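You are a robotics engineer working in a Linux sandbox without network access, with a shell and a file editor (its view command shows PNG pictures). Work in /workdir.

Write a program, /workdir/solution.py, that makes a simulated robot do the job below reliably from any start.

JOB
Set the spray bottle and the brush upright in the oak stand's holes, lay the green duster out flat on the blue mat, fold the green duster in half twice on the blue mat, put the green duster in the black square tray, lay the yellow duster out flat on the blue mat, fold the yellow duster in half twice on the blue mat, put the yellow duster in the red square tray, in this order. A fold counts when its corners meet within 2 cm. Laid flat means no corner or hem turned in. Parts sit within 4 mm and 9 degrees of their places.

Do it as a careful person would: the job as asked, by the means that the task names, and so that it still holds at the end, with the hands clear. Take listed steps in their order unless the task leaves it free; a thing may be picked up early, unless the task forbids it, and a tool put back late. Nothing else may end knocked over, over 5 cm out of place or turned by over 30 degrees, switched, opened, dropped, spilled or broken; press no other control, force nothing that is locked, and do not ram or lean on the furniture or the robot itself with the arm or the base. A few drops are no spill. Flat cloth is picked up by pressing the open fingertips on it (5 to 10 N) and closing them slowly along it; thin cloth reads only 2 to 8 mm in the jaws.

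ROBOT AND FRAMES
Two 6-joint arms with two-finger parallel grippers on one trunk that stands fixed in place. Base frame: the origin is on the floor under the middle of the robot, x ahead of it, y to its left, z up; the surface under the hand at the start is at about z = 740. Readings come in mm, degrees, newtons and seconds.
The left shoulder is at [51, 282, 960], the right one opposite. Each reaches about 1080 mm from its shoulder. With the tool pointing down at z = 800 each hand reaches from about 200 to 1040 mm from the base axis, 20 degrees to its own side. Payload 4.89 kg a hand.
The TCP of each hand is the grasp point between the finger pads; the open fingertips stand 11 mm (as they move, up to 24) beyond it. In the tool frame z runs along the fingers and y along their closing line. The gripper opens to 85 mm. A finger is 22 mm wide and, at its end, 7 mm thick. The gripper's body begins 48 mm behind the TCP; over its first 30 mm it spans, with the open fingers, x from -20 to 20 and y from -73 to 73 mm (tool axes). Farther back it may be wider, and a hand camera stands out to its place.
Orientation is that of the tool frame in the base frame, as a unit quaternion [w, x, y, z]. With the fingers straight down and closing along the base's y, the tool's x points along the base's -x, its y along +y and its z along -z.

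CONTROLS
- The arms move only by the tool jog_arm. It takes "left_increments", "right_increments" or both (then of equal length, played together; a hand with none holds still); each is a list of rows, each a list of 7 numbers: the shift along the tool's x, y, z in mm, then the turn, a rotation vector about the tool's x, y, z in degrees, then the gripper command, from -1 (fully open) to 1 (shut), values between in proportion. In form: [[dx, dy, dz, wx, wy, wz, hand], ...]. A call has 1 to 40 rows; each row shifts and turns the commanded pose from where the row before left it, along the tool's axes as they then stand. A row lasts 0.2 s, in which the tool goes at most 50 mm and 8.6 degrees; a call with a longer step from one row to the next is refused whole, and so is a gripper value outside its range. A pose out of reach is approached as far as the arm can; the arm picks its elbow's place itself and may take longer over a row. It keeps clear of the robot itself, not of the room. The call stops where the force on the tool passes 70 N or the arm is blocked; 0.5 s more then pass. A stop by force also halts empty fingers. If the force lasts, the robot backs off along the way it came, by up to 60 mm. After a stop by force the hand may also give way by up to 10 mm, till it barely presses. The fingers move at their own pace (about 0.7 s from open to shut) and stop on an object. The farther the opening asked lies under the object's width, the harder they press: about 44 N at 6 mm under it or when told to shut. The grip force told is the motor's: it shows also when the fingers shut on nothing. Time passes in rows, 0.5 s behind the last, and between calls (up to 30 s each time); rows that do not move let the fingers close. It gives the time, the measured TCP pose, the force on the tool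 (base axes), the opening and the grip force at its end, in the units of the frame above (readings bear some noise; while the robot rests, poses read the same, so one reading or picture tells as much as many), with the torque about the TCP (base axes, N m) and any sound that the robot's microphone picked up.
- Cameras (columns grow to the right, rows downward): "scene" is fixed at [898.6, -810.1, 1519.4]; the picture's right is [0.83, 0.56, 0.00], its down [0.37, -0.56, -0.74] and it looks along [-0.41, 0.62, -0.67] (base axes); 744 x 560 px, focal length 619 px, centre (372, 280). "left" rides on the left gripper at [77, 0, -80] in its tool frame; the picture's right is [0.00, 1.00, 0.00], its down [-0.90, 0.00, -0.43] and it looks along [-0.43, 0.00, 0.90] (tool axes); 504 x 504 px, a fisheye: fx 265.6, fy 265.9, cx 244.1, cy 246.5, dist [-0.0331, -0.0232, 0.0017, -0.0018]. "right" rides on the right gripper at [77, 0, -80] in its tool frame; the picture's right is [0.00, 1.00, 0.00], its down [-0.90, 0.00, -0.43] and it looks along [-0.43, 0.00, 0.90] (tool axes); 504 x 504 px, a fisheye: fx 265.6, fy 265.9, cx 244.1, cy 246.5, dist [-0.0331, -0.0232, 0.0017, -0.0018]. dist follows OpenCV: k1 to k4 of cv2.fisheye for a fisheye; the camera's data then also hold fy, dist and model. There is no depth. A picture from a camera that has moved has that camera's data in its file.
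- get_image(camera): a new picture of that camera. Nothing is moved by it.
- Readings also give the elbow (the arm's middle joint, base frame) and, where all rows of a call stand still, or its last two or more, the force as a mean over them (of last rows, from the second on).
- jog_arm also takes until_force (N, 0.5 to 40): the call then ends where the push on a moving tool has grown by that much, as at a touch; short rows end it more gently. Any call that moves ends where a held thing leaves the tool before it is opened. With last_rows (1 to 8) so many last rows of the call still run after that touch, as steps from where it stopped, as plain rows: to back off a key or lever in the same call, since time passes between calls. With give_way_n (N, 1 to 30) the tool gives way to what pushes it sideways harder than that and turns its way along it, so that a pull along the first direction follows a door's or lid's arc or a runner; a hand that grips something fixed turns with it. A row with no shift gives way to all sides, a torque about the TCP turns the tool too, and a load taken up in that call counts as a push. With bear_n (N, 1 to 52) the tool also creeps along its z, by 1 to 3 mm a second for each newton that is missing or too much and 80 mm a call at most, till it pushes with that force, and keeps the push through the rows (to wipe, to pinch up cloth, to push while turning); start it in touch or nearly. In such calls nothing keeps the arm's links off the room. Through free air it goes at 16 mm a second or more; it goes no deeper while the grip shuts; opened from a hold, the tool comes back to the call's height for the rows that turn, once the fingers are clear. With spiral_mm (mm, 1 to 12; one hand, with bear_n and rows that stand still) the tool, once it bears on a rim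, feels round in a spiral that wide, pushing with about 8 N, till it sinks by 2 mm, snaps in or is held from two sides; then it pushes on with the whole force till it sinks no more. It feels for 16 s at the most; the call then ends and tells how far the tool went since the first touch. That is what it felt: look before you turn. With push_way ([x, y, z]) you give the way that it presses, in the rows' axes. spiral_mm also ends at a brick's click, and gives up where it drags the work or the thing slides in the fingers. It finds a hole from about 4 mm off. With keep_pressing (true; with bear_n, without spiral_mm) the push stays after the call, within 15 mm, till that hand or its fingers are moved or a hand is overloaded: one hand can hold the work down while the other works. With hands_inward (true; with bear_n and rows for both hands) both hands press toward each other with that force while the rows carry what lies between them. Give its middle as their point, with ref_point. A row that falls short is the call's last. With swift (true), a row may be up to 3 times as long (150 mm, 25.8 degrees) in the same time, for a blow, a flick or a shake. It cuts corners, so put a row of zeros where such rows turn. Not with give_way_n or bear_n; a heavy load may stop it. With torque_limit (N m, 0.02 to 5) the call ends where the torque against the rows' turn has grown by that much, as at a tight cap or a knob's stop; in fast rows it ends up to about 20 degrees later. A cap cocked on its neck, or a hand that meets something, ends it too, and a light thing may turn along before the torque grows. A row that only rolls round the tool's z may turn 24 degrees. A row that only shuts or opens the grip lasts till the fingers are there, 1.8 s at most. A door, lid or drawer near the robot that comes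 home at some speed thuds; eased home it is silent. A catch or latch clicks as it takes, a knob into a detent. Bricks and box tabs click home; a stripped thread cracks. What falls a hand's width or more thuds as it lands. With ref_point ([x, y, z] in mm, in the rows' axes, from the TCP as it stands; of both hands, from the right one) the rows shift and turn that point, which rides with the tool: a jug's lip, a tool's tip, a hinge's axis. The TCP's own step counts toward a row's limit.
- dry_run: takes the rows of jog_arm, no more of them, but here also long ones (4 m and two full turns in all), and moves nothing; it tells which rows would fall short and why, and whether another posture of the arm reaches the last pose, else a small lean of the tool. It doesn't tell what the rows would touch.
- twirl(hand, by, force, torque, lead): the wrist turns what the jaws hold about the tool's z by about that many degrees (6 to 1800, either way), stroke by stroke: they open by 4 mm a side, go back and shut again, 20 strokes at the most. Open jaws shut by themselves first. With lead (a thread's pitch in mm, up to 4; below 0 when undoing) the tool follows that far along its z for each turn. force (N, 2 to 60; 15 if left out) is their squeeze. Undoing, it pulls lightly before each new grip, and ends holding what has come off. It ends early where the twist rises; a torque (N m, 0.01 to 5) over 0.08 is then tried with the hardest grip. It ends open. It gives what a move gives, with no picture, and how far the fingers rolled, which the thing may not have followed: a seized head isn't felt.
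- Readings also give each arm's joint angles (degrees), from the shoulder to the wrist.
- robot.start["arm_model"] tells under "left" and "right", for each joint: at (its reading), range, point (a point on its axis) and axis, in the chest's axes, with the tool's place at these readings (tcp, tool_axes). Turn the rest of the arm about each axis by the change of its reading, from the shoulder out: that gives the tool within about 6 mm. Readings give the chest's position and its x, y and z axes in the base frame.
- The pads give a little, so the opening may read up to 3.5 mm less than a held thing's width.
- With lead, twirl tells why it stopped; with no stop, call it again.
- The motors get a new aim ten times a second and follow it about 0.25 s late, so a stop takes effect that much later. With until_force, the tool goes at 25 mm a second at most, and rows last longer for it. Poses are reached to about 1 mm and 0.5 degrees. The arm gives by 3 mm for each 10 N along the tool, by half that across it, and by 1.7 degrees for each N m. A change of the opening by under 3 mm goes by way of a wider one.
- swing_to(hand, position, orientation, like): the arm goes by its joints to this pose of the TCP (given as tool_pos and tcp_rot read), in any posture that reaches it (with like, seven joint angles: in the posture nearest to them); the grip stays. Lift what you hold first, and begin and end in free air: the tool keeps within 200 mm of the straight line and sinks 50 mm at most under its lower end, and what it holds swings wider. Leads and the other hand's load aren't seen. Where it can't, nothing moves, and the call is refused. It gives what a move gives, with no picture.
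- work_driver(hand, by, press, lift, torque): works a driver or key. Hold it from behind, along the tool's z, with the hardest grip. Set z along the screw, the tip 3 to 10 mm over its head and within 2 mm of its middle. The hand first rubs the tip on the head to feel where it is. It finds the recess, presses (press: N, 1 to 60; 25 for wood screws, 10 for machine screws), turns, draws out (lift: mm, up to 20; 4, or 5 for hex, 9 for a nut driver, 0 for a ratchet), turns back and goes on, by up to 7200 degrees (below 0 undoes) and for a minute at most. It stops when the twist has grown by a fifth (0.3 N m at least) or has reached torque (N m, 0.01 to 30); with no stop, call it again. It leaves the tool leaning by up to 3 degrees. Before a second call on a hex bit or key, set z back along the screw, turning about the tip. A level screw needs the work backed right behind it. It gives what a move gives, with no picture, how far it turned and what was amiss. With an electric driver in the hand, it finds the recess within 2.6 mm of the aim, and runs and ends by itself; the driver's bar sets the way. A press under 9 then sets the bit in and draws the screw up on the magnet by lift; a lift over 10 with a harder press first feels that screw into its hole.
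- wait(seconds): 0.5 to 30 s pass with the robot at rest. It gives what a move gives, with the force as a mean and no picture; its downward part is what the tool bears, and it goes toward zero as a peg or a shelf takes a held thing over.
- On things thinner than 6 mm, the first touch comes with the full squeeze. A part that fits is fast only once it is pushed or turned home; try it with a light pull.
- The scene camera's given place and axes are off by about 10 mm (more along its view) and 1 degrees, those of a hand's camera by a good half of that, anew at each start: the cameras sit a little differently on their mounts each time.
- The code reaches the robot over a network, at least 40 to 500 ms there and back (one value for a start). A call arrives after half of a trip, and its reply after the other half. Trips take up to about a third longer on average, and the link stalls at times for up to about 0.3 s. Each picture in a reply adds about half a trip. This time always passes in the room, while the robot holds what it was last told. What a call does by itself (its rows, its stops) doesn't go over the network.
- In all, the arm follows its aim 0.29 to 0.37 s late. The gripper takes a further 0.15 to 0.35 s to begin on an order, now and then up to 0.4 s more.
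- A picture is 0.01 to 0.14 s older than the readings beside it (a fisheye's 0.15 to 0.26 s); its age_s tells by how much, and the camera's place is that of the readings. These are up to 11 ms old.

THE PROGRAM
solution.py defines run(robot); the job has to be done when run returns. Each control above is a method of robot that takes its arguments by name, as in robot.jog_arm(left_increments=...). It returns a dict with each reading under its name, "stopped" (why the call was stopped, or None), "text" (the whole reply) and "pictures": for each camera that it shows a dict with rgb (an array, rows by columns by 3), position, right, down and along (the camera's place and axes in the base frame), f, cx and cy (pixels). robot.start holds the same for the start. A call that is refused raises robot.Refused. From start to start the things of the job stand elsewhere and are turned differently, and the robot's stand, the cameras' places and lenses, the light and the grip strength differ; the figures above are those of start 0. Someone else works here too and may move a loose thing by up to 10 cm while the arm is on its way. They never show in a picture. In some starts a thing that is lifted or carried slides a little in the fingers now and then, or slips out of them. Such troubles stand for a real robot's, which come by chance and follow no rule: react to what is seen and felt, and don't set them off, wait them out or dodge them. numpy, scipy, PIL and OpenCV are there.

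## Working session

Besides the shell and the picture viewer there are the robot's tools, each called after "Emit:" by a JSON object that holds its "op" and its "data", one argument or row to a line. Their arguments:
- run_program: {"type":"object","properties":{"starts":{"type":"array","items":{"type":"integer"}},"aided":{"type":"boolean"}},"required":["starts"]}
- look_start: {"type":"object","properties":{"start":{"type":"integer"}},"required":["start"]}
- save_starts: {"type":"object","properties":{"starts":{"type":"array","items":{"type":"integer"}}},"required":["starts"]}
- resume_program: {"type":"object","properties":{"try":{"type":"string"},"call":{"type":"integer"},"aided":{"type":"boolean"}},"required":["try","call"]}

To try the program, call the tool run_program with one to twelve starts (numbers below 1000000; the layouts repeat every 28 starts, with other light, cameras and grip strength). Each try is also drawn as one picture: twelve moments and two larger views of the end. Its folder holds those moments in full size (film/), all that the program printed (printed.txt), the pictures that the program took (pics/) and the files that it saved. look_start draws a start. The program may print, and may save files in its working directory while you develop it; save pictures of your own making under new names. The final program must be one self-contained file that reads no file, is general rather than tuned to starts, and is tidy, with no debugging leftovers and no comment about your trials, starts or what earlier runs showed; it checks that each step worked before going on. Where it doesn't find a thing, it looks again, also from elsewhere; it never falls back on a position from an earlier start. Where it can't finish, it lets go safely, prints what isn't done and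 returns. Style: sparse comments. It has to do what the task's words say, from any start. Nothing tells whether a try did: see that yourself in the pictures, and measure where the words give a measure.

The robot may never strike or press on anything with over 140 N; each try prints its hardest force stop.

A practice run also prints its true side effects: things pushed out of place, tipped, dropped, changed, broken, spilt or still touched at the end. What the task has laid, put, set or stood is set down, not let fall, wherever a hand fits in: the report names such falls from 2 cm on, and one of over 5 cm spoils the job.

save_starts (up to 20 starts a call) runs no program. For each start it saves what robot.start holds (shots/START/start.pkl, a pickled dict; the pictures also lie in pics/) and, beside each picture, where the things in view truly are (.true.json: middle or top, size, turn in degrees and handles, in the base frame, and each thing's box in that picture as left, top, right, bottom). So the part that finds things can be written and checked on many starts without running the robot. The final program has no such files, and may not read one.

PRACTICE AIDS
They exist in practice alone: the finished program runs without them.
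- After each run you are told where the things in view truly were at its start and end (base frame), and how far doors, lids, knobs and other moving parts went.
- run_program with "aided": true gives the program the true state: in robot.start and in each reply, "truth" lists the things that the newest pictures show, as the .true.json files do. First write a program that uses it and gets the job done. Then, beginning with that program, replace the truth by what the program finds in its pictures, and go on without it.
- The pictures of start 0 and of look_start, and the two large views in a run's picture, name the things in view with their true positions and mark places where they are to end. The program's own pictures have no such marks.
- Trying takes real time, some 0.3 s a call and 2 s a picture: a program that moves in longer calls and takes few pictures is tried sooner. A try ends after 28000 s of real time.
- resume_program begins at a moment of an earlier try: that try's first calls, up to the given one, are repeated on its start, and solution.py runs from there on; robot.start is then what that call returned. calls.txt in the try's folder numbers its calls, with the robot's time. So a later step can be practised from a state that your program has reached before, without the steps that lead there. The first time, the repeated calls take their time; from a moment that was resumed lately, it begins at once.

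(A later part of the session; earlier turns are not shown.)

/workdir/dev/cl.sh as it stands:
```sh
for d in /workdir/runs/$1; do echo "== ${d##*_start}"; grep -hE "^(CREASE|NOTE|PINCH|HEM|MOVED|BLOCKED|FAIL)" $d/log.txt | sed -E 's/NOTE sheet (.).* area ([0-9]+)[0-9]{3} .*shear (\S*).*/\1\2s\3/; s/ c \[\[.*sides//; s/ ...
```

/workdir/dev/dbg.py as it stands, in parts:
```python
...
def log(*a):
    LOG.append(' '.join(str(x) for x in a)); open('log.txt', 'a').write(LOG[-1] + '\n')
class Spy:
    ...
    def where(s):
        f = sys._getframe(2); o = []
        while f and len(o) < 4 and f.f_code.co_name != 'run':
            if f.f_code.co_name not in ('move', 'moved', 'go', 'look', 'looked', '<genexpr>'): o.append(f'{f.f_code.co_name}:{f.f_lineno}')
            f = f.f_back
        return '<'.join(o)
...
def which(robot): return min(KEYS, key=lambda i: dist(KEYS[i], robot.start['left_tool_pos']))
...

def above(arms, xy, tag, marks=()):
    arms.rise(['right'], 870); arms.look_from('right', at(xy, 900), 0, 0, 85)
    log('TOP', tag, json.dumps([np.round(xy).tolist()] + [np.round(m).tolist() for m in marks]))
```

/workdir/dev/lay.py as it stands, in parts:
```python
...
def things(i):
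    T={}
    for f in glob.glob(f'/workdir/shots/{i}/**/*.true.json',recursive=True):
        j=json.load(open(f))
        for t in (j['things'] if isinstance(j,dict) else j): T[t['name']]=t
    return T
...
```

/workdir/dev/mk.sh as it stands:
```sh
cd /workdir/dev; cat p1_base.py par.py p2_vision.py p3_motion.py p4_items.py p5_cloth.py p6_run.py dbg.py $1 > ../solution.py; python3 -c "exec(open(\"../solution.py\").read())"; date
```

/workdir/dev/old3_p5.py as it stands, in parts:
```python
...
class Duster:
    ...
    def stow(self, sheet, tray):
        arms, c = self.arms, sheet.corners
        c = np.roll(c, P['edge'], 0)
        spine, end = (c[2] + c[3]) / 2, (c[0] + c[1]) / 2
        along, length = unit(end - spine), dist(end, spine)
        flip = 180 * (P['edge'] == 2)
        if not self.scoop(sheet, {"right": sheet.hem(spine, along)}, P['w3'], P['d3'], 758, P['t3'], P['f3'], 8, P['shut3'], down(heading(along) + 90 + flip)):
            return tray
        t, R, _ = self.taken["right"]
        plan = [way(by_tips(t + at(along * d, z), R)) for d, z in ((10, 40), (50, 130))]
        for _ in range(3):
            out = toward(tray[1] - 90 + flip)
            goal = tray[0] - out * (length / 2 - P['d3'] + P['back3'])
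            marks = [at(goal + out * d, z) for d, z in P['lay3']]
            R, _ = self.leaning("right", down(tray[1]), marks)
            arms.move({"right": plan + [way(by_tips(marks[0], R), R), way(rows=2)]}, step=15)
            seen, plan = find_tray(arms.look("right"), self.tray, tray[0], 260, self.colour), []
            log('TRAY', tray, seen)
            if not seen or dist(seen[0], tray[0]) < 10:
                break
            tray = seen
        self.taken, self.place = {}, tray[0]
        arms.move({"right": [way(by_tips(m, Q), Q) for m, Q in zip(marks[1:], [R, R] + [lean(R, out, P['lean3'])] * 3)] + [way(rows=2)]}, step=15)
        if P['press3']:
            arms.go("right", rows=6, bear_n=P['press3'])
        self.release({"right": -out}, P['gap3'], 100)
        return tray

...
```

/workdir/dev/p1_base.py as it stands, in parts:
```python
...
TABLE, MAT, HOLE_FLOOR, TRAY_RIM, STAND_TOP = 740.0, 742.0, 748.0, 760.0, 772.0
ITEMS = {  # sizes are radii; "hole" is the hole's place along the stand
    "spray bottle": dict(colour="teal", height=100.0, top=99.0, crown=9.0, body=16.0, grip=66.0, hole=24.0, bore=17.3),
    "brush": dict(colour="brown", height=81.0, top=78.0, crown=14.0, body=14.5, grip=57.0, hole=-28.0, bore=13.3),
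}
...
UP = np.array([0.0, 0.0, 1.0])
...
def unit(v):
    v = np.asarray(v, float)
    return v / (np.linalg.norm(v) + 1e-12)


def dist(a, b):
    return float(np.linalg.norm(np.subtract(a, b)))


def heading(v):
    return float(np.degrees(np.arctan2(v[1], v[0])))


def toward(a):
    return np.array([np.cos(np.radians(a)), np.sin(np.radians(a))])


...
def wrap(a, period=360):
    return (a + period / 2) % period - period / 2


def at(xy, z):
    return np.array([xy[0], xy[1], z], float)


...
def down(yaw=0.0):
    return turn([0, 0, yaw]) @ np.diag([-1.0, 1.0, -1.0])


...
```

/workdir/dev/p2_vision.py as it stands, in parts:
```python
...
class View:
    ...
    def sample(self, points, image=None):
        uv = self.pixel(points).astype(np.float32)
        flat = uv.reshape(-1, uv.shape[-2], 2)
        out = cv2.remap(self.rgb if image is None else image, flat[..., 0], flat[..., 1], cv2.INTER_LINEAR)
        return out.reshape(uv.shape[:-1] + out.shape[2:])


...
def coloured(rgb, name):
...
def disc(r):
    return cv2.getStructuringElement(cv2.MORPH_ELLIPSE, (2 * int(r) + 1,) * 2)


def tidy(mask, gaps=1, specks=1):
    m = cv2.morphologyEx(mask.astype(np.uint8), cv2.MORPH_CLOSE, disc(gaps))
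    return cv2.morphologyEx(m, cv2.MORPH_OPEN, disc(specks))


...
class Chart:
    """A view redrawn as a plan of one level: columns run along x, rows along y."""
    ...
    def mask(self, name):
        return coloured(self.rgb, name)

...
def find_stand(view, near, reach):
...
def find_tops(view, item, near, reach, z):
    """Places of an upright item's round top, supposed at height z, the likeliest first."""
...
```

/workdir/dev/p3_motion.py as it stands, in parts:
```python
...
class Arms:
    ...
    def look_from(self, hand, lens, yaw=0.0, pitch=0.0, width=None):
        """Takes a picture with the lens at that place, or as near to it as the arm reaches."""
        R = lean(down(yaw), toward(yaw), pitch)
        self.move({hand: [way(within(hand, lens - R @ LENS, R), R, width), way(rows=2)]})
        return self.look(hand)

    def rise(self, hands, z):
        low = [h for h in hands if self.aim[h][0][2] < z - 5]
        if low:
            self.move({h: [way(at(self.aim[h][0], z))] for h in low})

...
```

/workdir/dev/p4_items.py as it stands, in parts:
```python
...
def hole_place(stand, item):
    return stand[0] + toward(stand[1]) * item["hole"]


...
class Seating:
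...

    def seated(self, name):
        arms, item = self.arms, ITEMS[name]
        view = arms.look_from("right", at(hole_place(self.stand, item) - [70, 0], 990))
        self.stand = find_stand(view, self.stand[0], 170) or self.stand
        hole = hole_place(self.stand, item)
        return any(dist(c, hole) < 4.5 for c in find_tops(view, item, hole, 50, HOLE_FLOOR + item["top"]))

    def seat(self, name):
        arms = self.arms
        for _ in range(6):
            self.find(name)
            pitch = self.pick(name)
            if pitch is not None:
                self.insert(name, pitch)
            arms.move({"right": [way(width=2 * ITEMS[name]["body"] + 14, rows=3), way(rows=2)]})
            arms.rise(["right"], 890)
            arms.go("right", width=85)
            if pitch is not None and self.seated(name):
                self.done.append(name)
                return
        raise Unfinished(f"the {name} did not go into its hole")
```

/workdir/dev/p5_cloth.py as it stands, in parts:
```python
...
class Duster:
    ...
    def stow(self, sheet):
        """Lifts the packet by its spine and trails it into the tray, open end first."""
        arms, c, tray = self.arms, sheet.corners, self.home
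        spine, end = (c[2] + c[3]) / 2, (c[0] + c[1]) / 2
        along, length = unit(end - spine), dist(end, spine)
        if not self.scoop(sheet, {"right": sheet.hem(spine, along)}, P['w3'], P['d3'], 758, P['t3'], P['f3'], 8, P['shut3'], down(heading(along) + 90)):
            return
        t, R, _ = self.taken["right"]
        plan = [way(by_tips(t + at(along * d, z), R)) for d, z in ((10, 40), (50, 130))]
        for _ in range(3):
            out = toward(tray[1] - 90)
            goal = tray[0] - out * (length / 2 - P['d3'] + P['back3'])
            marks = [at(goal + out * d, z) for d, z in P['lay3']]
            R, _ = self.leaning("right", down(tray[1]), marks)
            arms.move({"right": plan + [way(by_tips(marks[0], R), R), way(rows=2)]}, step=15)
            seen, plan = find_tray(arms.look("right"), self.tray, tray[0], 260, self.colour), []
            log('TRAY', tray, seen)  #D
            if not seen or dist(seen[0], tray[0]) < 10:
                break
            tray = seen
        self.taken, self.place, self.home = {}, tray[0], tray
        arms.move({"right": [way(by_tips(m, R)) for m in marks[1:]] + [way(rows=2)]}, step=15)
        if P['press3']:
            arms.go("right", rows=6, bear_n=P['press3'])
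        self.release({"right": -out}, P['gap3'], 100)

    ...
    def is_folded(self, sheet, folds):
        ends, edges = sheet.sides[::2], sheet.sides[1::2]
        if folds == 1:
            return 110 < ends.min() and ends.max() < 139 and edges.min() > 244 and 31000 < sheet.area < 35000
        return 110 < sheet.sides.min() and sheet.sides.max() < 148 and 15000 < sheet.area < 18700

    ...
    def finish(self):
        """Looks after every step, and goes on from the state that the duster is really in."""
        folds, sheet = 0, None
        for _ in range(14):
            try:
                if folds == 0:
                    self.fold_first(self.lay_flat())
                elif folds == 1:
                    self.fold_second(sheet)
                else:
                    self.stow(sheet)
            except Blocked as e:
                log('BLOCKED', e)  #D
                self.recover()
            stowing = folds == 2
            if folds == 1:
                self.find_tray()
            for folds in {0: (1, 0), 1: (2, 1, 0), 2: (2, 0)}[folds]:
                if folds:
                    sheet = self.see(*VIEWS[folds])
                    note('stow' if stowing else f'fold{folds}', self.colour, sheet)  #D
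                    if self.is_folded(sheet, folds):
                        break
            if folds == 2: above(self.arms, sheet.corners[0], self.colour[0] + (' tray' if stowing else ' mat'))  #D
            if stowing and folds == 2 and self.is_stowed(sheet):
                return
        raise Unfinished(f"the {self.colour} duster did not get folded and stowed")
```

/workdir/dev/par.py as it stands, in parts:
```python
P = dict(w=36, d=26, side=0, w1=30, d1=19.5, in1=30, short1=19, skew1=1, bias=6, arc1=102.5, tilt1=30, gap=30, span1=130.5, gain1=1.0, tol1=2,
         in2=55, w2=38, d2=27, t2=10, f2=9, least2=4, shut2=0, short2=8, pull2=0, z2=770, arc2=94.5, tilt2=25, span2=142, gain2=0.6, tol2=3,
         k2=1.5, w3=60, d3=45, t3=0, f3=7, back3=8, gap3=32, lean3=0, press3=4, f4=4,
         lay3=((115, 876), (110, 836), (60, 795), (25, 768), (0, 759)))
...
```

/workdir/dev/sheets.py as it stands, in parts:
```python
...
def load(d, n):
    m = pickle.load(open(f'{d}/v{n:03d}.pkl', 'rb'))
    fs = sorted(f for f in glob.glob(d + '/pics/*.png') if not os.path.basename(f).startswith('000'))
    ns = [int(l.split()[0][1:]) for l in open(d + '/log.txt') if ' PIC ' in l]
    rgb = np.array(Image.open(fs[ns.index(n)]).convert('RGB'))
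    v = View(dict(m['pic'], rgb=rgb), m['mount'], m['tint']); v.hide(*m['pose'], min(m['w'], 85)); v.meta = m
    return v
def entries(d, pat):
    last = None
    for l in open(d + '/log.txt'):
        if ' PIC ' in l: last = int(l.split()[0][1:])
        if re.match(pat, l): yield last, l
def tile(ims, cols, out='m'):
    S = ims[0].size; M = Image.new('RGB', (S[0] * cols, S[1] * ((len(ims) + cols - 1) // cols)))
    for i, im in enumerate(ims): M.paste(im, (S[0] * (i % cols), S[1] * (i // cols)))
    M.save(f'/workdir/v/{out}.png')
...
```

Emit:
{"op": "run_program", "data": {
  "starts": [28,29,30,31,32,33,34,35,36,37]
}}

```text
start 28: the program ran to its end; ended at 141 s after 98 calls; force stops 0; side effects: none; picture: runs/028_start28/film.png
truly, at the start (base frame, mm): oak stand middle [600.0, -470.0, 756.0], turned 178.0 degrees; spray bottle middle [474.0, -480.0, 790.0], turned -56.0 degrees; dusting brush middle [416.0, -438.0, 780.0], turned -108.0 degrees; green duster middle [512.0, 360.0, 751.0]; blue mat top [635.0, 45.0, 742.0], turned -90.0 degrees; duster tray black top [513.0, -275.0, 744.0], turned -26.0 degrees; yellow duster middle [791.0, 385.0, 753.0]; duster tray red top [757.0, -238.0, 744.0], turned -95.0 degrees; square tray middle [513.0, -275.0, 750.0], turned -26.0 degrees; square tray middle [757.0, -238.0, 750.0], turned -95.0 degrees
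truly, at the end (base frame, mm): oak stand middle [600.0, -470.0, 756.0], turned 178.0 degrees; spray bottle middle [623.0, -472.0, 798.0], turned -52.0 degrees; dusting brush middle [571.0, -470.0, 788.0], turned -111.0 degrees; green duster middle [512.0, 360.0, 751.0]; blue mat top [635.0, 45.0, 742.0], turned -90.0 degrees; duster tray black top [513.0, -275.0, 744.0], turned -26.0 degrees; yellow duster middle [791.0, 385.0, 753.0]; duster tray red top [757.0, -238.0, 744.0], turned -95.0 degrees; square tray middle [513.0, -275.0, 750.0], turned -26.0 degrees
Stopped: the brush was not found. Not done: set the brush in the stand; lay out and fold the green duster and put it in the black tray; lay out and fold the yellow duster and put it in the red tray.

start 29: the program ran to its end; ended at 584 s after 274 calls; force stops 0; side effects: none; picture: runs/028_start29/film.png
truly, at the start (base frame, mm): oak stand middle [843.0, -395.0, 756.0], turned -157.0 degrees; spray bottle middle [712.0, -357.0, 790.0], turned 68.0 degrees; dusting brush middle [867.0, -310.0, 780.0], turned -89.0 degrees; green duster middle [713.0, 480.0, 751.0]; blue mat top [835.0, 95.0, 742.0], turned -90.0 degrees; duster tray black top [724.0, -200.0, 744.0], turned -100.0 degrees; yellow duster middle [1002.0, 448.0, 753.0]; duster tray red top [944.0, -188.0, 744.0], turned -87.0 degrees
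truly, at the end (base frame, mm): oak stand middle [843.0, -395.0, 756.0], turned -157.0 degrees; spray bottle middle [864.0, -384.0, 798.0], turned 105.0 degrees; dusting brush middle [815.0, -405.0, 788.0], turned -125.0 degrees; green duster middle [728.0, -202.0, 758.0]; blue mat top [835.0, 95.0, 742.0], turned -90.0 degrees; duster tray black top [724.0, -199.0, 744.0], turned -100.0 degrees; yellow duster middle [944.0, -193.0, 758.0]; duster tray red top [944.0, -188.0, 744.0], turned -87.0 degrees

start 30: the program ran to its end; ended at 638 s after 344 calls; force stops 0; side effects: none; picture: runs/028_start30/film.png
truly, at the start (base frame, mm): oak stand middle [738.0, -509.0, 756.0], turned -30.0 degrees; spray bottle middle [567.0, -556.0, 790.0], turned 78.0 degrees; dusting brush middle [579.0, -487.0, 780.0], turned 69.0 degrees; green duster middle [570.0, 314.0, 751.0]; blue mat top [685.0, -5.0, 742.0], turned -90.0 degrees; duster tray black top [553.0, -294.0, 744.0], turned -85.0 degrees; yellow duster middle [833.0, 340.0, 753.0]; duster tray red top [792.0, -311.0, 744.0], turned -116.0 degrees; square tray middle [553.0, -294.0, 750.0], turned -85.0 degrees; square tray middle [792.0, -311.0, 750.0], turned -116.0 degrees
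truly, at the end (base frame, mm): oak stand middle [738.0, -509.0, 756.0], turned -30.0 degrees; spray bottle middle [716.0, -497.0, 798.0], turned 136.0 degrees; dusting brush middle [763.0, -523.0, 788.0], turned 63.0 degrees; green duster middle [552.0, -294.0, 758.0]; blue mat top [685.0, -5.0, 742.0], turned -90.0 degrees; duster tray black top [553.0, -293.0, 744.0], turned -85.0 degrees; yellow duster middle [794.0, -315.0, 759.0]; duster tray red top [792.0, -311.0, 744.0], turned -116.0 degrees; square tray middle [553.0, -293.0, 750.0], turned -85.0 degrees

start 31: the program ran to its end; ended at 165 s after 101 calls; force stops 0; side effects: none; picture: runs/028_start31/film.png
truly, at the start (base frame, mm): oak stand middle [765.0, -453.0, 756.0], turned 174.0 degrees; spray bottle middle [628.0, -413.0, 790.0], turned 136.0 degrees; dusting brush middle [762.0, -379.0, 780.0], turned -47.0 degrees; green duster middle [672.0, 395.0, 751.0]; blue mat top [785.0, 45.0, 742.0], turned -90.0 degrees; duster tray black top [679.0, -232.0, 744.0], turned -89.0 degrees; yellow duster middle [955.0, 356.0, 753.0]; duster tray red top [915.0, -266.0, 744.0], turned -104.0 degrees; square tray middle [679.0, -232.0, 750.0], turned -89.0 degrees
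truly, at the end (base frame, mm): oak stand middle [765.0, -453.0, 756.0], turned 174.0 degrees; spray bottle middle [790.0, -455.0, 798.0], turned 112.0 degrees; dusting brush middle [737.0, -451.0, 788.0], turned -23.0 degrees; green duster middle [672.0, 395.0, 751.0]; blue mat top [785.0, 45.0, 742.0], turned -90.0 degrees; duster tray black top [679.0, -232.0, 744.0], turned -89.0 degrees; yellow duster middle [955.0, 356.0, 753.0]; duster tray red top [915.0, -266.0, 744.0], turned -104.0 degrees
Stopped: the brush was not found. Not done: set the brush in the stand; lay out and fold the green duster and put it in the black tray; lay out and fold the yellow duster and put it in the red tray.

start 32: the program ran to its end; ended at 475 s after 261 calls; force stops 0; side effects: none; picture: runs/028_start32/film.png
truly, at the start (base frame, mm): oak stand middle [584.0, -511.0, 756.0], turned 58.0 degrees; spray bottle middle [810.0, -506.0, 790.0], turned -33.0 degrees; dusting brush middle [495.0, -424.0, 780.0], turned -86.0 degrees; green duster middle [571.0, 325.0, 751.0]; blue mat top [685.0, -5.0, 742.0], turned -90.0 degrees; duster tray black top [591.0, -280.0, 744.0], turned -91.0 degrees; yellow duster middle [864.0, 349.0, 753.0]; duster tray red top [817.0, -304.0, 744.0], turned -105.0 degrees; square tray middle [591.0, -280.0, 750.0], turned -91.0 degrees; square tray middle [817.0, -304.0, 750.0], turned -105.0 degrees
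truly, at the end (base frame, mm): oak stand middle [584.0, -511.0, 756.0], turned 58.0 degrees; spray bottle middle [571.0, -533.0, 798.0], turned -39.0 degrees; dusting brush middle [599.0, -487.0, 788.0], turned -32.0 degrees; green duster middle [589.0, -276.0, 758.0]; blue mat top [685.0, -5.0, 742.0], turned -90.0 degrees; duster tray black top [591.0, -280.0, 744.0], turned -91.0 degrees; yellow duster middle [816.0, -310.0, 762.0]; duster tray red top [817.0, -304.0, 744.0], turned -105.0 degrees; square tray middle [591.0, -280.0, 750.0], turned -91.0 degrees

start 33: the program ran to its end; ended at 967 s after 449 calls; force stops 0; side effects: none; picture: runs/028_start33/film.png
truly, at the start (base frame, mm): oak stand middle [559.0, -497.0, 756.0], turned 85.0 degrees; spray bottle middle [799.0, -458.0, 790.0], turned 27.0 degrees; dusting brush middle [659.0, -470.0, 780.0], turned -172.0 degrees; green duster middle [558.0, 307.0, 751.0]; blue mat top [685.0, -5.0, 742.0], turned -90.0 degrees; duster tray black top [565.0, -316.0, 744.0], turned -98.0 degrees; yellow duster middle [822.0, 361.0, 753.0]; duster tray red top [780.0, -290.0, 744.0], turned -92.0 degrees
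truly, at the end (base frame, mm): oak stand middle [559.0, -497.0, 756.0], turned 85.0 degrees; spray bottle middle [557.0, -521.0, 798.0], turned 19.0 degrees; dusting brush middle [562.0, -469.0, 788.0], turned 107.0 degrees; green duster middle [598.0, 54.0, 761.0]; blue mat top [685.0, -5.0, 742.0], turned -90.0 degrees; duster tray black top [560.0, -309.0, 744.0], turned -98.0 degrees; yellow duster middle [822.0, 361.0, 753.0]; duster tray red top [780.0, -290.0, 744.0], turned -92.0 degrees; square tray middle [560.0, -309.0, 750.0], turned -98.0 degrees
Stopped: the green duster does not lie flat. Not done: lay out and fold the green duster and put it in the black tray; lay out and fold the yellow duster and put it in the red tray.

start 34: the program ran to its end; ended at 183 s after 103 calls; force stops 0; side effects: none; picture: runs/028_start34/film.png
truly, at the start (base frame, mm): oak stand middle [776.0, -469.0, 756.0], turned 163.0 degrees; spray bottle middle [504.0, -462.0, 790.0], turned 164.0 degrees; dusting brush middle [564.0, -474.0, 780.0], turned -70.0 degrees; green duster middle [582.0, 394.0, 751.0]; blue mat top [685.0, 45.0, 742.0], turned -90.0 degrees; duster tray black top [573.0, -279.0, 744.0], turned -89.0 degrees; yellow duster middle [832.0, 382.0, 753.0]; duster tray red top [779.0, -281.0, 744.0], turned -81.0 degrees; square tray middle [573.0, -279.0, 750.0], turned -89.0 degrees; square tray middle [779.0, -281.0, 750.0], turned -81.0 degrees
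truly, at the end (base frame, mm): oak stand middle [776.0, -469.0, 756.0], turned 163.0 degrees; spray bottle middle [799.0, -476.0, 798.0], turned 165.0 degrees; dusting brush middle [748.0, -461.0, 788.0], turned -77.0 degrees; green duster middle [582.0, 394.0, 751.0]; blue mat top [685.0, 45.0, 742.0], turned -90.0 degrees; duster tray black top [573.0, -279.0, 744.0], turned -89.0 degrees; yellow duster middle [832.0, 382.0, 753.0]; duster tray red top [779.0, -281.0, 744.0], turned -81.0 degrees; square tray middle [573.0, -279.0, 750.0], turned -89.0 degrees
Stopped: the brush was not found. Not done: set the brush in the stand; lay out and fold the green duster and put it in the black tray; lay out and fold the yellow duster and put it in the red tray.

start 35: the program ran to its end; ended at 481 s after 269 calls; force stops 0; side effects: none; picture: runs/028_start35/film.png
truly, at the start (base frame, mm): oak stand middle [687.0, -396.0, 756.0], turned 169.0 degrees; spray bottle middle [885.0, -476.0, 790.0], turned 158.0 degrees; dusting brush middle [790.0, -460.0, 780.0], turned -69.0 degrees; green duster middle [675.0, 397.0, 751.0]; blue mat top [785.0, 45.0, 742.0], turned -90.0 degrees; duster tray black top [692.0, -232.0, 744.0], turned -88.0 degrees; yellow duster middle [906.0, 411.0, 753.0]; duster tray red top [913.0, -264.0, 744.0], turned -79.0 degrees; square tray middle [692.0, -232.0, 750.0], turned -88.0 degrees
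truly, at the end (base frame, mm): oak stand middle [687.0, -396.0, 756.0], turned 169.0 degrees; spray bottle middle [710.0, -400.0, 798.0], turned 164.0 degrees; dusting brush middle [659.0, -389.0, 788.0], turned -74.0 degrees; green duster middle [694.0, -228.0, 759.0]; blue mat top [785.0, 45.0, 742.0], turned -90.0 degrees; duster tray black top [692.0, -232.0, 744.0], turned -88.0 degrees; yellow duster middle [911.0, -269.0, 760.0]; duster tray red top [913.0, -264.0, 744.0], turned -79.0 degrees

start 36: the program ran to its end; ended at 486 s after 267 calls; force stops 0; side effects: none; picture: runs/028_start36/film.png
truly, at the start (base frame, mm): oak stand middle [759.0, -470.0, 756.0], turned -37.0 degrees; spray bottle middle [498.0, -432.0, 790.0], turned -48.0 degrees; dusting brush middle [575.0, -466.0, 780.0], turned -79.0 degrees; green duster middle [562.0, 382.0, 751.0]; blue mat top [685.0, 45.0, 742.0], turned -90.0 degrees; duster tray black top [561.0, -276.0, 744.0], turned -94.0 degrees; yellow duster middle [854.0, 414.0, 753.0]; duster tray red top [778.0, -283.0, 744.0], turned -74.0 degrees; square tray middle [778.0, -283.0, 750.0], turned -74.0 degrees; square tray middle [561.0, -276.0, 750.0], turned -94.0 degrees
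truly, at the end (base frame, mm): oak stand middle [759.0, -470.0, 756.0], turned -37.0 degrees; spray bottle middle [739.0, -456.0, 798.0], turned -49.0 degrees; dusting brush middle [782.0, -488.0, 788.0], turned -99.0 degrees; green duster middle [564.0, -281.0, 757.0]; blue mat top [685.0, 45.0, 742.0], turned -90.0 degrees; duster tray black top [561.0, -276.0, 744.0], turned -94.0 degrees; yellow duster middle [777.0, -285.0, 758.0]; duster tray red top [778.0, -283.0, 744.0], turned -74.0 degrees; square tray middle [561.0, -276.0, 750.0], turned -94.0 degrees

start 37: the program ran to its end; ended at 149 s after 104 calls; force stops 0; side effects: none; picture: runs/028_start37/film.png
truly, at the start (base frame, mm): oak stand middle [811.0, -435.0, 756.0], turned 173.0 degrees; spray bottle middle [578.0, -366.0, 790.0], turned -91.0 degrees; dusting brush middle [705.0, -374.0, 780.0], turned 44.0 degrees; green duster middle [680.0, 421.0, 751.0]; blue mat top [785.0, 45.0, 742.0], turned -90.0 degrees; duster tray black top [671.0, -231.0, 744.0], turned -92.0 degrees; yellow duster middle [936.0, 352.0, 753.0]; duster tray red top [885.0, -261.0, 744.0], turned -85.0 degrees; square tray middle [671.0, -231.0, 750.0], turned -92.0 degrees; square tray middle [885.0, -261.0, 750.0], turned -85.0 degrees
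truly, at the end (base frame, mm): oak stand middle [811.0, -435.0, 756.0], turned 173.0 degrees; spray bottle middle [834.0, -437.0, 798.0], turned -98.0 degrees; dusting brush middle [784.0, -431.0, 788.0], turned 39.0 degrees; green duster middle [680.0, 421.0, 751.0]; blue mat top [785.0, 45.0, 742.0], turned -90.0 degrees; duster tray black top [671.0, -231.0, 744.0], turned -92.0 degrees; yellow duster middle [936.0, 352.0, 753.0]; duster tray red top [885.0, -261.0, 744.0], turned -85.0 degrees
Stopped: the brush was not found. Not done: set the brush in the stand; lay out and fold the green duster and put it in the black tray; lay out and fold the yellow duster and put it in the red tray.
```

```bash
cd /workdir/dev && cat > t_br4.py <<'E'
from sheets import *
from lay import things
ims=[]
for d in sorted(glob.glob('/workdir/runs/'+sys.argv[1])):
    T=things(int(d.split('start')[1])%28); h=np.array(T['oak stand']['centre'][:2])+28*toward(T['oak stand']['yaw'])
    ns=[int(l.split()[0][1:]) for l in open(d+'/log.txt') if ' PIC ' in l and 'seated' in l]
    v=load(d,ns[1]); ch=Chart(v,h,50,826,.5); m=tidy(ch.mask('brown'),1,0.55*28); g=m|cv2.dilate(m,disc(6))&ch.mask('dull')
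    print(d[-7:],(v.pos-at(h,826)).round(),[(c-h).round(1).tolist() for c in find_tops(v,ITEMS['brush'],h,50,826)])
    for a in (ch.rgb, np.dstack([ch.mask('brown'),m,g])): ims.append(Image.fromarray(np.uint8(np.clip(a,0,1)*255)).resize((160,160)))
tile(ims,8)
E
python3 t_br4.py '028*'; sh cl.sh '028*'
```

```text
start28 [-73.   7. 166.] []
start29 [-77.  -2. 168.] [[-0.3, 3.2]]
start30 [-74.   3. 168.] []
start31 [-69.   1. 162.] []
start32 [-63.   1. 160.] [[-0.0, 0.8]]
start33 [-70.  -4. 162.] [[-0.0, 0.2]]
start34 [-74.  -1. 161.] []
start35 [-80.   2. 166.] [[3.7, 0.5]]
start36 [-70.   0. 164.] [[-0.2, -0.3]]
start37 [-71.   0. 148.] [[4.1, 0.5]]
== 28
FAIL the brush was not found|== 29
g49s-2|p[4.2,3.7]|g66s-3|p[5.3,4.9]|e0.0 [-6 -2] [1.5 -1.1]|fold1 [123 268 124 263] A334 |p[7.6]|e0.0 [-5] [0.1]|fold2 [128 139 131 132] A176 |p[12.0] stow [133 137 127 135] A178 
y45s-12|p[6.6]|y63s0|p[2.6,7.1]|y65s-4|p[3.3,1.9]|fold1 [248 251 251 252] A631 |y65s-4|p[4.7,4.7]|e0.0 [-4 -6] [8.3 1.4]|e4.9 [-4 -5] [4.4 0.4]|fold1 [120 269 128 255] A329 |p[7.5]|e0.0 [-1] [-0.2]|fold2 [125 138 131 131] A173 |p[12.4] stow [137 135 128 129] A174 
== 30
g49s-2|p[4.5,4.5]|g66s-2|p[5.1,5.3]|e0.0 [-4 -3] [-1 -0.6]|fold1 [122 267 127 259] A331 |p[7.9]|e0.0 [-3] [-4]|e-2.4 [-3] [-2.1]|fold2 [129 134 134 132] A174 |p[14.0] stow [133 138 127 131] A175 
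y45s-11|MOVED|y45s-12|p[8.3,4.3]|y56s12|p[4.4,6.7]|y65s4|p[2.9,7.5]|y65s-6|p[6.0,6.3]|e0.0 [-5 -1] [2.5 -0.8]|fold1 [124 268 130 258] A330 |p[8.0]|e0.0 [-4] [3.3]|e2.0 [-3] [-1.7]|fold2 [132 130 131 128] A170 |p[12.9] stow [131 128 114 124] A162 
== 31
FAIL the brush was not found|== 32
g48s-2|p[6.2,4.3]|g65s-4|p[4.4,4.5]|e0.0 [-5 -2] [4.8 -2.3]|fold1 [124 266 129 256] A329 |p[7.8]|e0.0 [-2] [0.8]|fold2 [129 133 133 131] A172 |p[14.9] stow [130 135 130 128] A173 
y45s-12|p[4.8]|y62s-1|p[3.4,5.8]|y64s-5|p[4.8,4.0]|e0.0 [-1 -4] [2.4 0.4]|fold1 [126 266 127 256] A325 |p[8.3]|e0.0 [-4] [10.6]|e6.3 [-3] [-2.9]|fold2 [133 124 127 129] A166 |p[11.7] stow [134 126 125 115] A161 
== 33
g48s-2|p[4.1,5.8]|g66s-3|p[3.0,4.0]|e0.0 [-7 -7] [-2.6 -1.5]|e-2.0 [-7 -7] [-1.6 -1.4]|fold1 [127 268 128 259] A332 |p[8.6]|e0.0 [-2] [1.5]|fold2 [125 138 130 134] A176 |p[11.7] stow [129 137 130 140] A187 
g20s-14|p[0.0]|g20s-8|p[4.4]|g21s-4|p[3.6]|g26s42|p[4.0]|g50s-63|p[3.1]|g36s13|p[2.9]|g30s147|p[2.9]|g31s50|p[4.1]|g38s43|p[2.6]|g27s-3|p[6.7]|g28s-25|p[3.8]|g36s-159|p[1.9]|g36s55|p[5.3]|g34s-103|p[3.7]|g27s-41|p[4.7]|BLOCKED stopped in row 7 (left hand): the held thing left the tool; the commanded pose is now the measured one|g27s-39|p[6.6]|BLOCKED stopped in row 14 (right hand): the held thing left the tool; the commanded pose is now the measured one|g20s26|p[3.6]|BLOCKED stopped in row 6 (left hand): the held thing left the tool; the commanded pose is now the measured one|g22s24|p[8.5]|BLOCKED stopped in row 9 (left hand): the held thing left the tool; the commanded pose is now the measured one|g19s-12|p[5.8]|BLOCKED stopped in row 14 (right hand): the held thing left the tool; the commanded pose is now the measured one|g17s25|p[3.7]|BLOCKED stopped in row 6 (left hand): the held thing left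 the tool; the commanded pose is now the measured one|FAIL the duster does not lie flat|== 34
FAIL the brush was not found|== 35
g49s-3|p[6.1,4.3]|g66s-2|p[3.2,4.8]|e0.0 [-6 -8] [-0.6 0.6]|fold1 [121 268 126 255] A326 |p[7.4]|e0.0 [1] [-1.8]|fold2 [128 133 133 132] A172 |p[14.8] stow [128 139 127 130] A179 
p[12.7] stow [124 136 121 128] A173 
y45s-9|p[5.7]|y63s-2|p[3.3,3.3]|y65s-4|p[5.1,4.6]|e0.0 [-1 -3] [2.5 6.5]|e4.5 [-1 -3] [0.5 3.5]|fold1 [126 268 127 251] A322 |p[8.0]|e0.0 [1] [-2.3]|fold2 [130 129 131 126] A168 |p[12.7] stow [137 126 121 119] A160 
== 36
g49s-2|p[4.1,6.4]|g66s-2|p[4.9,4.6]|e0.0 [-6 -9] [-1.5 0.5]|fold1 [122 268 130 254] A329 |p[7.4]|e0.0 [-1] [2]|fold2 [126 136 132 131] A174 |p[13.0] stow [129 139 129 135] A179 
y46s-9|p[3.9]|y63s-2|p[2.7,7.5]|y65s-5|p[3.6,2.6]|e0.0 [-3 -5] [1 -0.5]|fold1 [127 270 129 258] A332 |p[9.3]|e0.0 [-2] [-1.5]|fold2 [131 135 131 131] A173 |p[13.4] stow [127 133 127 128] A165 
== 37
FAIL the brush was not found|
```

View /workdir/v/m.png

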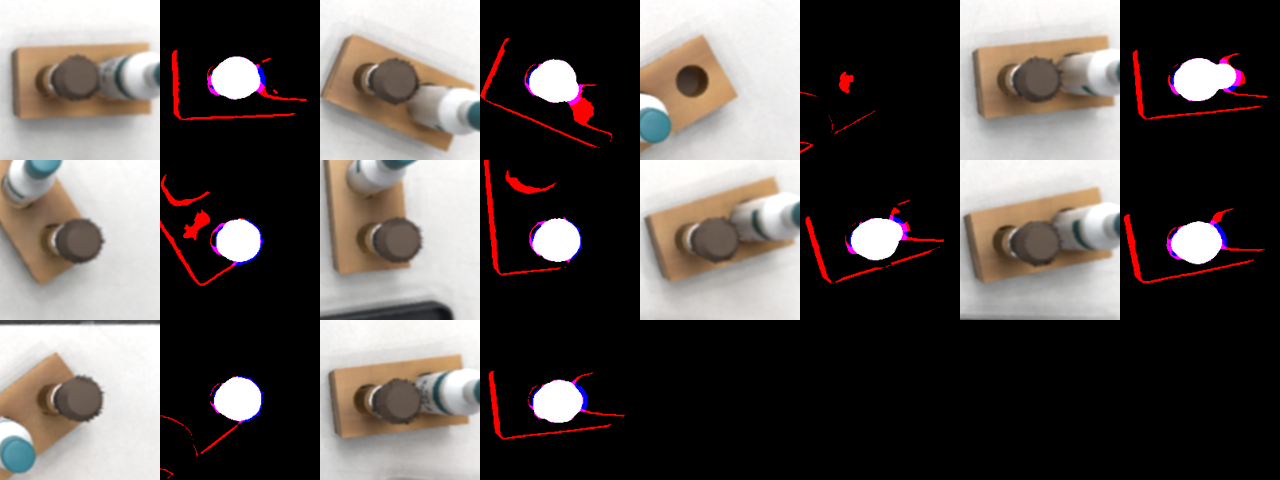

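```bash
cd /workdir/dev && python3 top.py '028*' 6; grep -E "^(HOLD|BLOCKED)|set_down|spiral|SOUND|seated" ../runs/028_start30/log.txt | sed -E 's/HOLD //; s/\.0 / /; s/^#.*set_down.*/SETDOWN/; s/^#.*spiral.*/SPIRAL/; s/^#.*seated.*/S/' | tr '\n' '|'; grep -h "TRAY\|NOTE stow" ../runs/028_start35/log.txt ../runs/028_start33/log.txt
```

```text
0 0.99 32.2|0 0.99 32.2|0 0.98 32.2|0 0.98 32.2|0 0.98 32.2|0 0.98 32.2|0 0.97 32.2|S|S|0 0.99 26.7|0 0.99 26.7|25 0.93 27.8|SETDOWN|S|S|0 1.0 26.6|0 1.0 26.6|0 0.99 26.6|0 1.0 26.6|0 0.99 26.6|0 0.99 26.6|0 0.98 26.6|0 0.95 26.6|0 0.94 26.6|0 0.44 26.6|S|S|TRAY (array([ 692.5, -230. ]), np.float64(1.3726003926602957)) (array([ 692.1, -225.1]), np.float64(1.587669962232475))
NOTE stow green c [[629, -300], [756, -317], [757, -177], [629, -170]] sides [128.6 139.5 127.7 130.5] size [139.1 147. ] area 17905 dent 6.4 blunt 25 shear -12 None
TRAY (array([ 692.5, -230. ]), np.float64(1.3726003926602957)) (array([ 691.7, -224.4]), np.float64(1.4299218092319208))
NOTE stow green c [[637, -297], [761, -301], [752, -165], [631, -169]] sides [124.1 136.8 121.6 128.1] size [146. 140.] area 17353 dent 6.9 blunt 27 shear -6 None
TRAY (array([ 913. , -263.2]), np.float64(10.927614858979922)) (array([ 913.3, -263.7]), np.float64(10.951189958958551))
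NOTE stow yellow c [[861, -336], [998, -326], [962, -205], [841, -218]] sides [137.  126.4 121.3 119.7] size [141.7 130.9] area 16030 dent 3.8 blunt 30 shear -19 None
TRAY (array([ 564.4, -315.2]), np.float64(-8.403888123095754)) (array([ 563.4, -315.9]), np.float64(-8.404316247825435))
NOTE stow green c [[502, -380], [630, -401], [638, -264], [510, -240]] sides [129.6 137.4 130.2 140.7] size [149.6 142.7] area 18772 dent 5.9 blunt 37 shear -15 None
```

View /workdir/v/m.png

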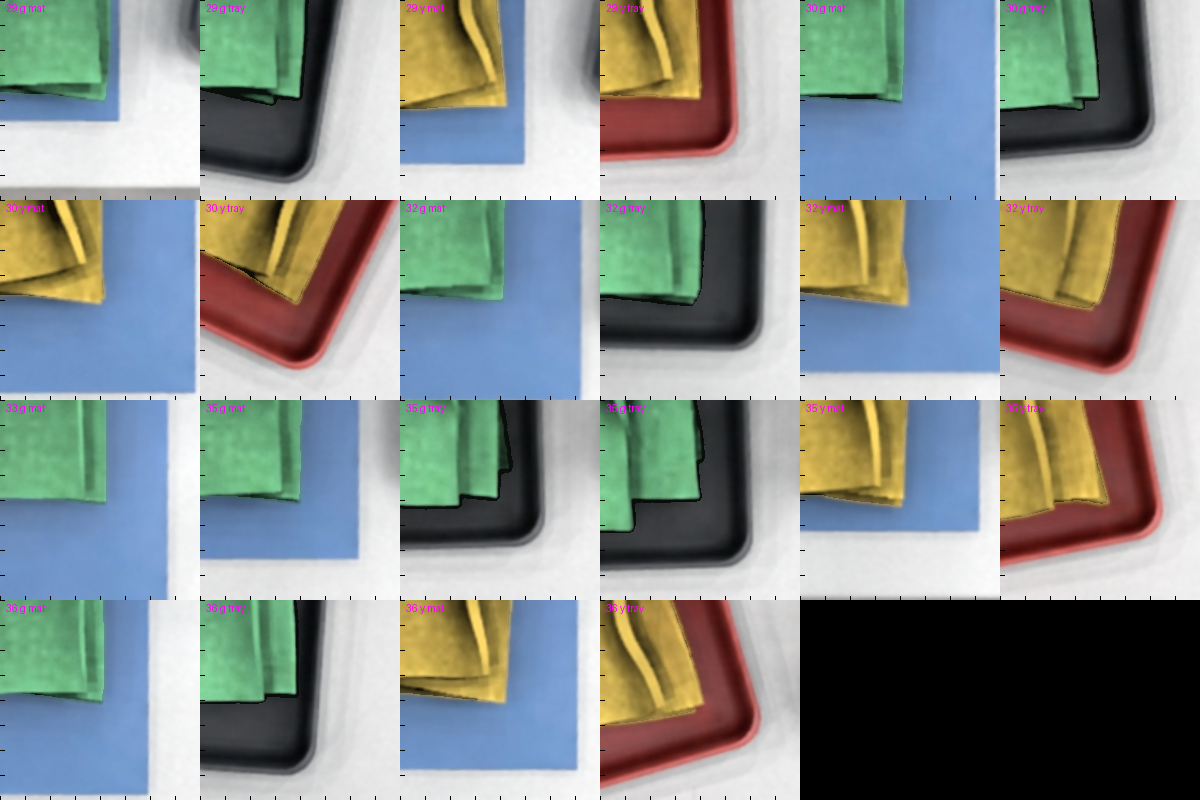

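```bash
cd /workdir/dev && python3 - <<'E'
s = open('p4_items.py').read()
a, b = s.index('    def seated(self, name):'), s.index('    def seat(self, name):')
s = s[:a] + '''    def seated(self, name):
        """Looks from beside the stand whether the top is where a seated item's would be."""
        item = ITEMS[name]
        side = toward(180 + wrap(self.stand[1] - 90, 180))
        for shift in (side * 70, -side * 55):
            view = self.arms.look_from("right", at(hole_place(self.stand, item) + shift, 990))
            self.stand = find_stand(view, self.stand[0], 170) or self.stand
            hole = hole_place(self.stand, item)
            if any(dist(c, hole) < 5.5 for c in find_tops(view, item, hole, 50, HOLE_FLOOR + item["top"])):
                return True
        return False

''' + s[b:]
open('p4_items.py', 'w').write(s)
s = open('p5_cloth.py').read()
s = s.replace('''        spine, end = (c[2] + c[3]) / 2, (c[0] + c[1]) / 2
''', '''        c, flip = np.roll(c, P['edge'], 0), 180 * (P['edge'] == 2)
        spine, end = (c[2] + c[3]) / 2, (c[0] + c[1]) / 2
''').replace("down(heading(along) + 90))", "down(heading(along) + 90 + flip))").replace("out = toward(tray[1] - 90)", "out = toward(tray[1] - 90 + flip)")
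s = s.replace("15000 < sheet.area < 18700", "15000 < sheet.area < 19800")
s = s.replace("self.colour[0] + (' tray' if stowing else ' mat'))  #D", "self.colour[0] + (' tray' if stowing else ' mat'), yaw=sheet.yaw)  #D\n            if stowing and P.get('once'): return  #D")
open('p5_cloth.py', 'w').write(s)
s = open('dbg.py').read()
a = s.index('def above(')
s = s[:a] + '''def above(arms, xy, tag, yaw=0):
    arms.rise(['right'], 870); arms.look_from('right', at(xy, 900), 0, 0, 85)
    log('TOP', tag, json.dumps([np.round(xy).tolist()]))
    if P.get('oblique'):
        d = toward(yaw + 35)
        arms.look_from('right', at(xy - d * 105, 868), yaw + 35, 10, 85); log('OBL', tag, json.dumps([np.round(xy).tolist()]))
'''
open('dbg.py', 'w').write(s)
E
cat > obl.py <<'E'
from sheets import *
import json
ims = []; S = 200; reach = 40
def boost(rgb):
    g = rgb.sum(2); cl = coloured(rgb, 'green') | coloured(rgb, 'yellow'); ref = np.median(g[cl]) if cl.any() else 1
    k = np.clip(1 + 1.5 * (g / ref - 1), 0.05, 1.6) * ref / (g + 1e-6)
    return np.uint8(np.clip(np.where(cl[..., None], rgb * k[..., None] * 1.35 / ref, rgb), 0, 1) ** .8 * 255)
for d in sorted(glob.glob('/workdir/runs/' + sys.argv[1])):
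    for n, l in entries(d, 'TOP|OBL'):
        c = np.array(json.loads(l[l.index('[['):]))[0]; v = load(d, n)
        if l[0] == 'T':
            im = Image.fromarray(boost(Chart(v, c + [10, 10], reach, 756, 2 * reach / S).rgb[:S, :S]).transpose(1, 0, 2)[::-1, ::-1].copy())
        else:
            o = at(c + 8, 757); z = unit(o - v.pos); x = unit(np.cross(z, UP)); y = np.cross(z, x); m = np.linspace(-reach, reach, S)
            im = Image.fromarray(boost(v.sample(o + m[None, :, None] * x + m[:, None, None] * y)))
        D = ImageDraw.Draw(im)
        for i in range(0, S, 25): D.line((i, S - 4, i, S), fill='black'); D.line((0, i, 4, i), fill='black')
        D.text((6, 2), d.split('_')[-1][5:] + ' ' + l[4:l.index('[[')], fill=(255, 0, 255)); ims.append(im)
tile(ims, int(sys.argv[2]))
E
cat > m_x.py <<'E'

def setup(robot):
    P.update(skip=1, once=1, oblique=1, edge=2)
    P.update({2: dict(t3=14), 4: dict(t3=20), 16: dict(t3=17, d3=38, w3=55), 24: dict(t3=14, press3=0)}[which(robot)])
E
sh mk.sh m_x.py
```

```text
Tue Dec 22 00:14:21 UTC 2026
```

Emit:
{"op": "run_program", "data": {
  "starts": [2,4,16,24]
}}

```text
start 2: the program ran to its end; ended at 565 s after 294 calls; force stops 0; side effects: none; picture: runs/029_start2/film.png
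truly, at the start (base frame, mm): oak stand middle [738.0, -509.0, 756.0], turned -30.0 degrees; spray bottle middle [567.0, -556.0, 790.0], turned 78.0 degrees; dusting brush middle [579.0, -487.0, 780.0], turned 69.0 degrees; green duster middle [570.0, 314.0, 751.0]; blue mat top [685.0, -5.0, 742.0], turned -90.0 degrees; duster tray black top [553.0, -294.0, 744.0], turned -85.0 degrees; yellow duster middle [833.0, 340.0, 753.0]; duster tray red top [792.0, -311.0, 744.0], turned -116.0 degrees
truly, at the end (base frame, mm): oak stand middle [738.0, -509.0, 756.0], turned -30.0 degrees; spray bottle middle [567.0, -556.0, 790.0], turned 78.0 degrees; dusting brush middle [579.0, -487.0, 780.0], turned 69.0 degrees; green duster middle [551.0, -296.0, 757.0]; blue mat top [685.0, -5.0, 742.0], turned -90.0 degrees; duster tray black top [553.0, -294.0, 744.0], turned -85.0 degrees; yellow duster middle [790.0, -316.0, 757.0]; duster tray red top [792.0, -311.0, 744.0], turned -116.0 degrees; square tray middle [553.0, -294.0, 750.0], turned -85.0 degrees

start 4: the program ran to its end; ended at 394 s after 196 calls; force stops 0; side effects: none; picture: runs/029_start4/film.png
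truly, at the start (base frame, mm): oak stand middle [584.0, -511.0, 756.0], turned 58.0 degrees; spray bottle middle [810.0, -506.0, 790.0], turned -33.0 degrees; dusting brush middle [495.0, -424.0, 780.0], turned -86.0 degrees; green duster middle [571.0, 325.0, 751.0]; blue mat top [685.0, -5.0, 742.0], turned -90.0 degrees; duster tray black top [591.0, -280.0, 744.0], turned -91.0 degrees; yellow duster middle [864.0, 349.0, 753.0]; duster tray red top [817.0, -304.0, 744.0], turned -105.0 degrees
truly, at the end (base frame, mm): oak stand middle [584.0, -511.0, 756.0], turned 58.0 degrees; spray bottle middle [810.0, -506.0, 790.0], turned -33.0 degrees; dusting brush middle [495.0, -424.0, 780.0], turned -86.0 degrees; green duster middle [593.0, -270.0, 756.0]; blue mat top [685.0, -5.0, 742.0], turned -90.0 degrees; duster tray black top [591.0, -280.0, 744.0], turned -91.0 degrees; yellow duster middle [814.0, -306.0, 758.0]; duster tray red top [817.0, -304.0, 744.0], turned -105.0 degrees; square tray middle [591.0, -280.0, 750.0], turned -91.0 degrees

start 16: the program ran to its end; ended at 477 s after 203 calls; force stops 0; side effects: none; picture: runs/029_start16/film.png
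truly, at the start (base frame, mm): oak stand middle [777.0, -433.0, 756.0], turned -39.0 degrees; spray bottle middle [510.0, -463.0, 790.0], turned 140.0 degrees; dusting brush middle [622.0, -493.0, 780.0], turned 128.0 degrees; green duster middle [568.0, 398.0, 751.0]; blue mat top [685.0, 45.0, 742.0], turned -90.0 degrees; duster tray black top [575.0, -248.0, 744.0], turned -81.0 degrees; yellow duster middle [864.0, 416.0, 753.0]; duster tray red top [803.0, -265.0, 744.0], turned -83.0 degrees; square tray middle [803.0, -265.0, 750.0], turned -83.0 degrees; square tray middle [575.0, -248.0, 750.0], turned -81.0 degrees
truly, at the end (base frame, mm): oak stand middle [684.0, -443.0, 756.0], turned -39.0 degrees; spray bottle middle [510.0, -463.0, 790.0], turned 140.0 degrees; dusting brush middle [622.0, -493.0, 780.0], turned 128.0 degrees; green duster middle [578.0, -254.0, 757.0]; blue mat top [685.0, 45.0, 742.0], turned -90.0 degrees; duster tray black top [575.0, -248.0, 744.0], turned -81.0 degrees; yellow duster middle [800.0, -272.0, 757.0]; duster tray red top [803.0, -266.0, 744.0], turned -83.0 degrees; square tray middle [575.0, -248.0, 750.0], turned -81.0 degrees

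start 24: the program ran to its end; ended at 621 s after 310 calls; force stops 0; side effects: none; picture: runs/029_start24/film.png
truly, at the start (base frame, mm): oak stand middle [746.0, -419.0, 756.0], turned 80.0 degrees; spray bottle middle [560.0, -448.0, 790.0], turned 5.0 degrees; dusting brush middle [496.0, -349.0, 780.0], turned -26.0 degrees; green duster middle [560.0, 422.0, 751.0]; blue mat top [685.0, 95.0, 742.0], turned -90.0 degrees; duster tray black top [591.0, -188.0, 744.0], turned -92.0 degrees; yellow duster middle [820.0, 428.0, 753.0]; duster tray red top [799.0, -210.0, 744.0], turned -78.0 degrees; square tray middle [591.0, -188.0, 750.0], turned -92.0 degrees; square tray middle [799.0, -210.0, 750.0], turned -78.0 degrees
truly, at the end (base frame, mm): oak stand middle [746.0, -419.0, 756.0], turned 80.0 degrees; spray bottle middle [560.0, -448.0, 790.0], turned 5.0 degrees; dusting brush middle [496.0, -349.0, 780.0], turned -26.0 degrees; green duster middle [589.0, -189.0, 757.0]; blue mat top [685.0, 95.0, 742.0], turned -90.0 degrees; duster tray black top [591.0, -188.0, 744.0], turned -92.0 degrees; yellow duster middle [800.0, -214.0, 757.0]; duster tray red top [800.0, -211.0, 744.0], turned -78.0 degrees
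```

```bash
cd /workdir/dev; sh cl.sh '029*'; python3 obl.py '029*' 8
```

```text
== 16
g48s-2|p[6.3,6.3]|g66s-2|p[2.8,5.0]|e0.0 [-5 -5] [6.5 -0.5]|e3.0 [-6 -4] [1.5 -4.5]|fold1 [119 265 123 268] A334 |p[6.3]|e0.0 [-3] [4]|e2.4 [-3] [1.5]|fold2 [127 136 132 132] A175 |p[9.0] stow [126 138 128 139] A187 
y45s-12|p[7.8]|y63s-0|p[5.6,8.2]|y65s-3|p[6.1,2.8]|e0.0 [1 1] [3.5 -1.5]|fold1 [122 267 129 258] A329 |p[7.9]|e0.0 [-3] [7]|e4.2 [-2] [-3]|fold2 [130 128 131 127] A167 |p[13.2] stow [134 132 125 132] A171 
== 2
g49s-3|p[4.2,4.3]|g66s-1|p[5.8,6.7]|e0.0 [-8 -5] [3.5 -0.5]|fold1 [121 267 130 256] A331 |p[6.7]|e0.0 [-2] [-1.3]|fold2 [130 131 132 131] A170 |p[9.8] stow [131 137 132 138] A180 
y45s-9|MOVED|y45s-10|p[7.1,6.5]|y57s2|p[4.2,4.4]|y65s6|p[6.3,4.5]|y65s-3|p[5.6,7.1]|BLOCKED stopped in row 5 (right hand): the held thing left the tool; the commanded pose is now the measured one|fold1 [251 237 249 253] A625 |y65s-5|p[6.0,4.5]|y66s-0|p[6.9,3.1]|e0.0 [-9 -2] [1.4 -2.5]|fold1 [123 269 131 258] A338 |p[7.0]|e0.0 [-3] [-7]|e-4.2 [3] [-7]|e-7.0 [12] [-10]|e-10.0 [26] [-18]|fold2 [118 258 122 248] A309 |fold1 [123 266 124 258] A332 |p[8.4]|e0.0 [1] [-2.2]|fold2 [126 133 123 133] A173 |p[11.8] stow [125 133 118 139] A179 
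== 24
g49s-2|p[4.2,6.6]|g65s-4|p[3.0,5.5]|e0.0 [-4 -5] [0.5 -0.5]|fold1 [123 267 130 254] A328 |p[10.0]|e0.0 [-1] [3.1]|e1.8 [-1] [-0.9]|fold2 [129 131 132 131] A171 |p[12.0] stow [133 135 128 137] A180 
y45s-11|MOVED|y45s-11|p[7.1,7.8]|y55s11|p[6.8,2.9]|y64s10|p[6.4,3.8]|y64s-8|p[3.2,0.2]|fold1 [247 246 249 252] A625 |y64s-10|p[6.4,6.3]|y64s6|p[6.4,5.9]|y65s-6|p[5.5,5.8]|e0.0 [-2 -4] [-0.5 -1.6]|fold1 [128 268 127 259] A330 |p[10.1]|e0.0 [-1] [4.1]|e2.5 [-1] [-2.8]|fold2 [129 128 131 131] A170 |p[11.4] stow [130 133 125 135] A171 
== 4
g49s-3|p[5.3,4.3]|g66s-2|p[6.3,5.2]|e0.0 [-6 -6] [3.2 -3.5]|fold1 [125 268 130 255] A331 |p[8.1]|e0.0 [2] [-4.3]|e-2.6 [1] [3.7]|e-1.1 [2] [0.8]|fold2 [127 137 131 132] A173 |p[8.3] stow [124 143 136 147] A197 
y45s-10|p[2.7]|y63s-0|p[6.8,7.7]|y65s-5|p[5.5,2.6]|e0.0 [0 -4] [0.5 1.4]|fold1 [125 269 127 258] A328 |p[9.4]|e0.0 [-1] [0.7]|fold2 [130 136 132 130] A175 |p[12.6] stow [130 135 130 136] A176 
```

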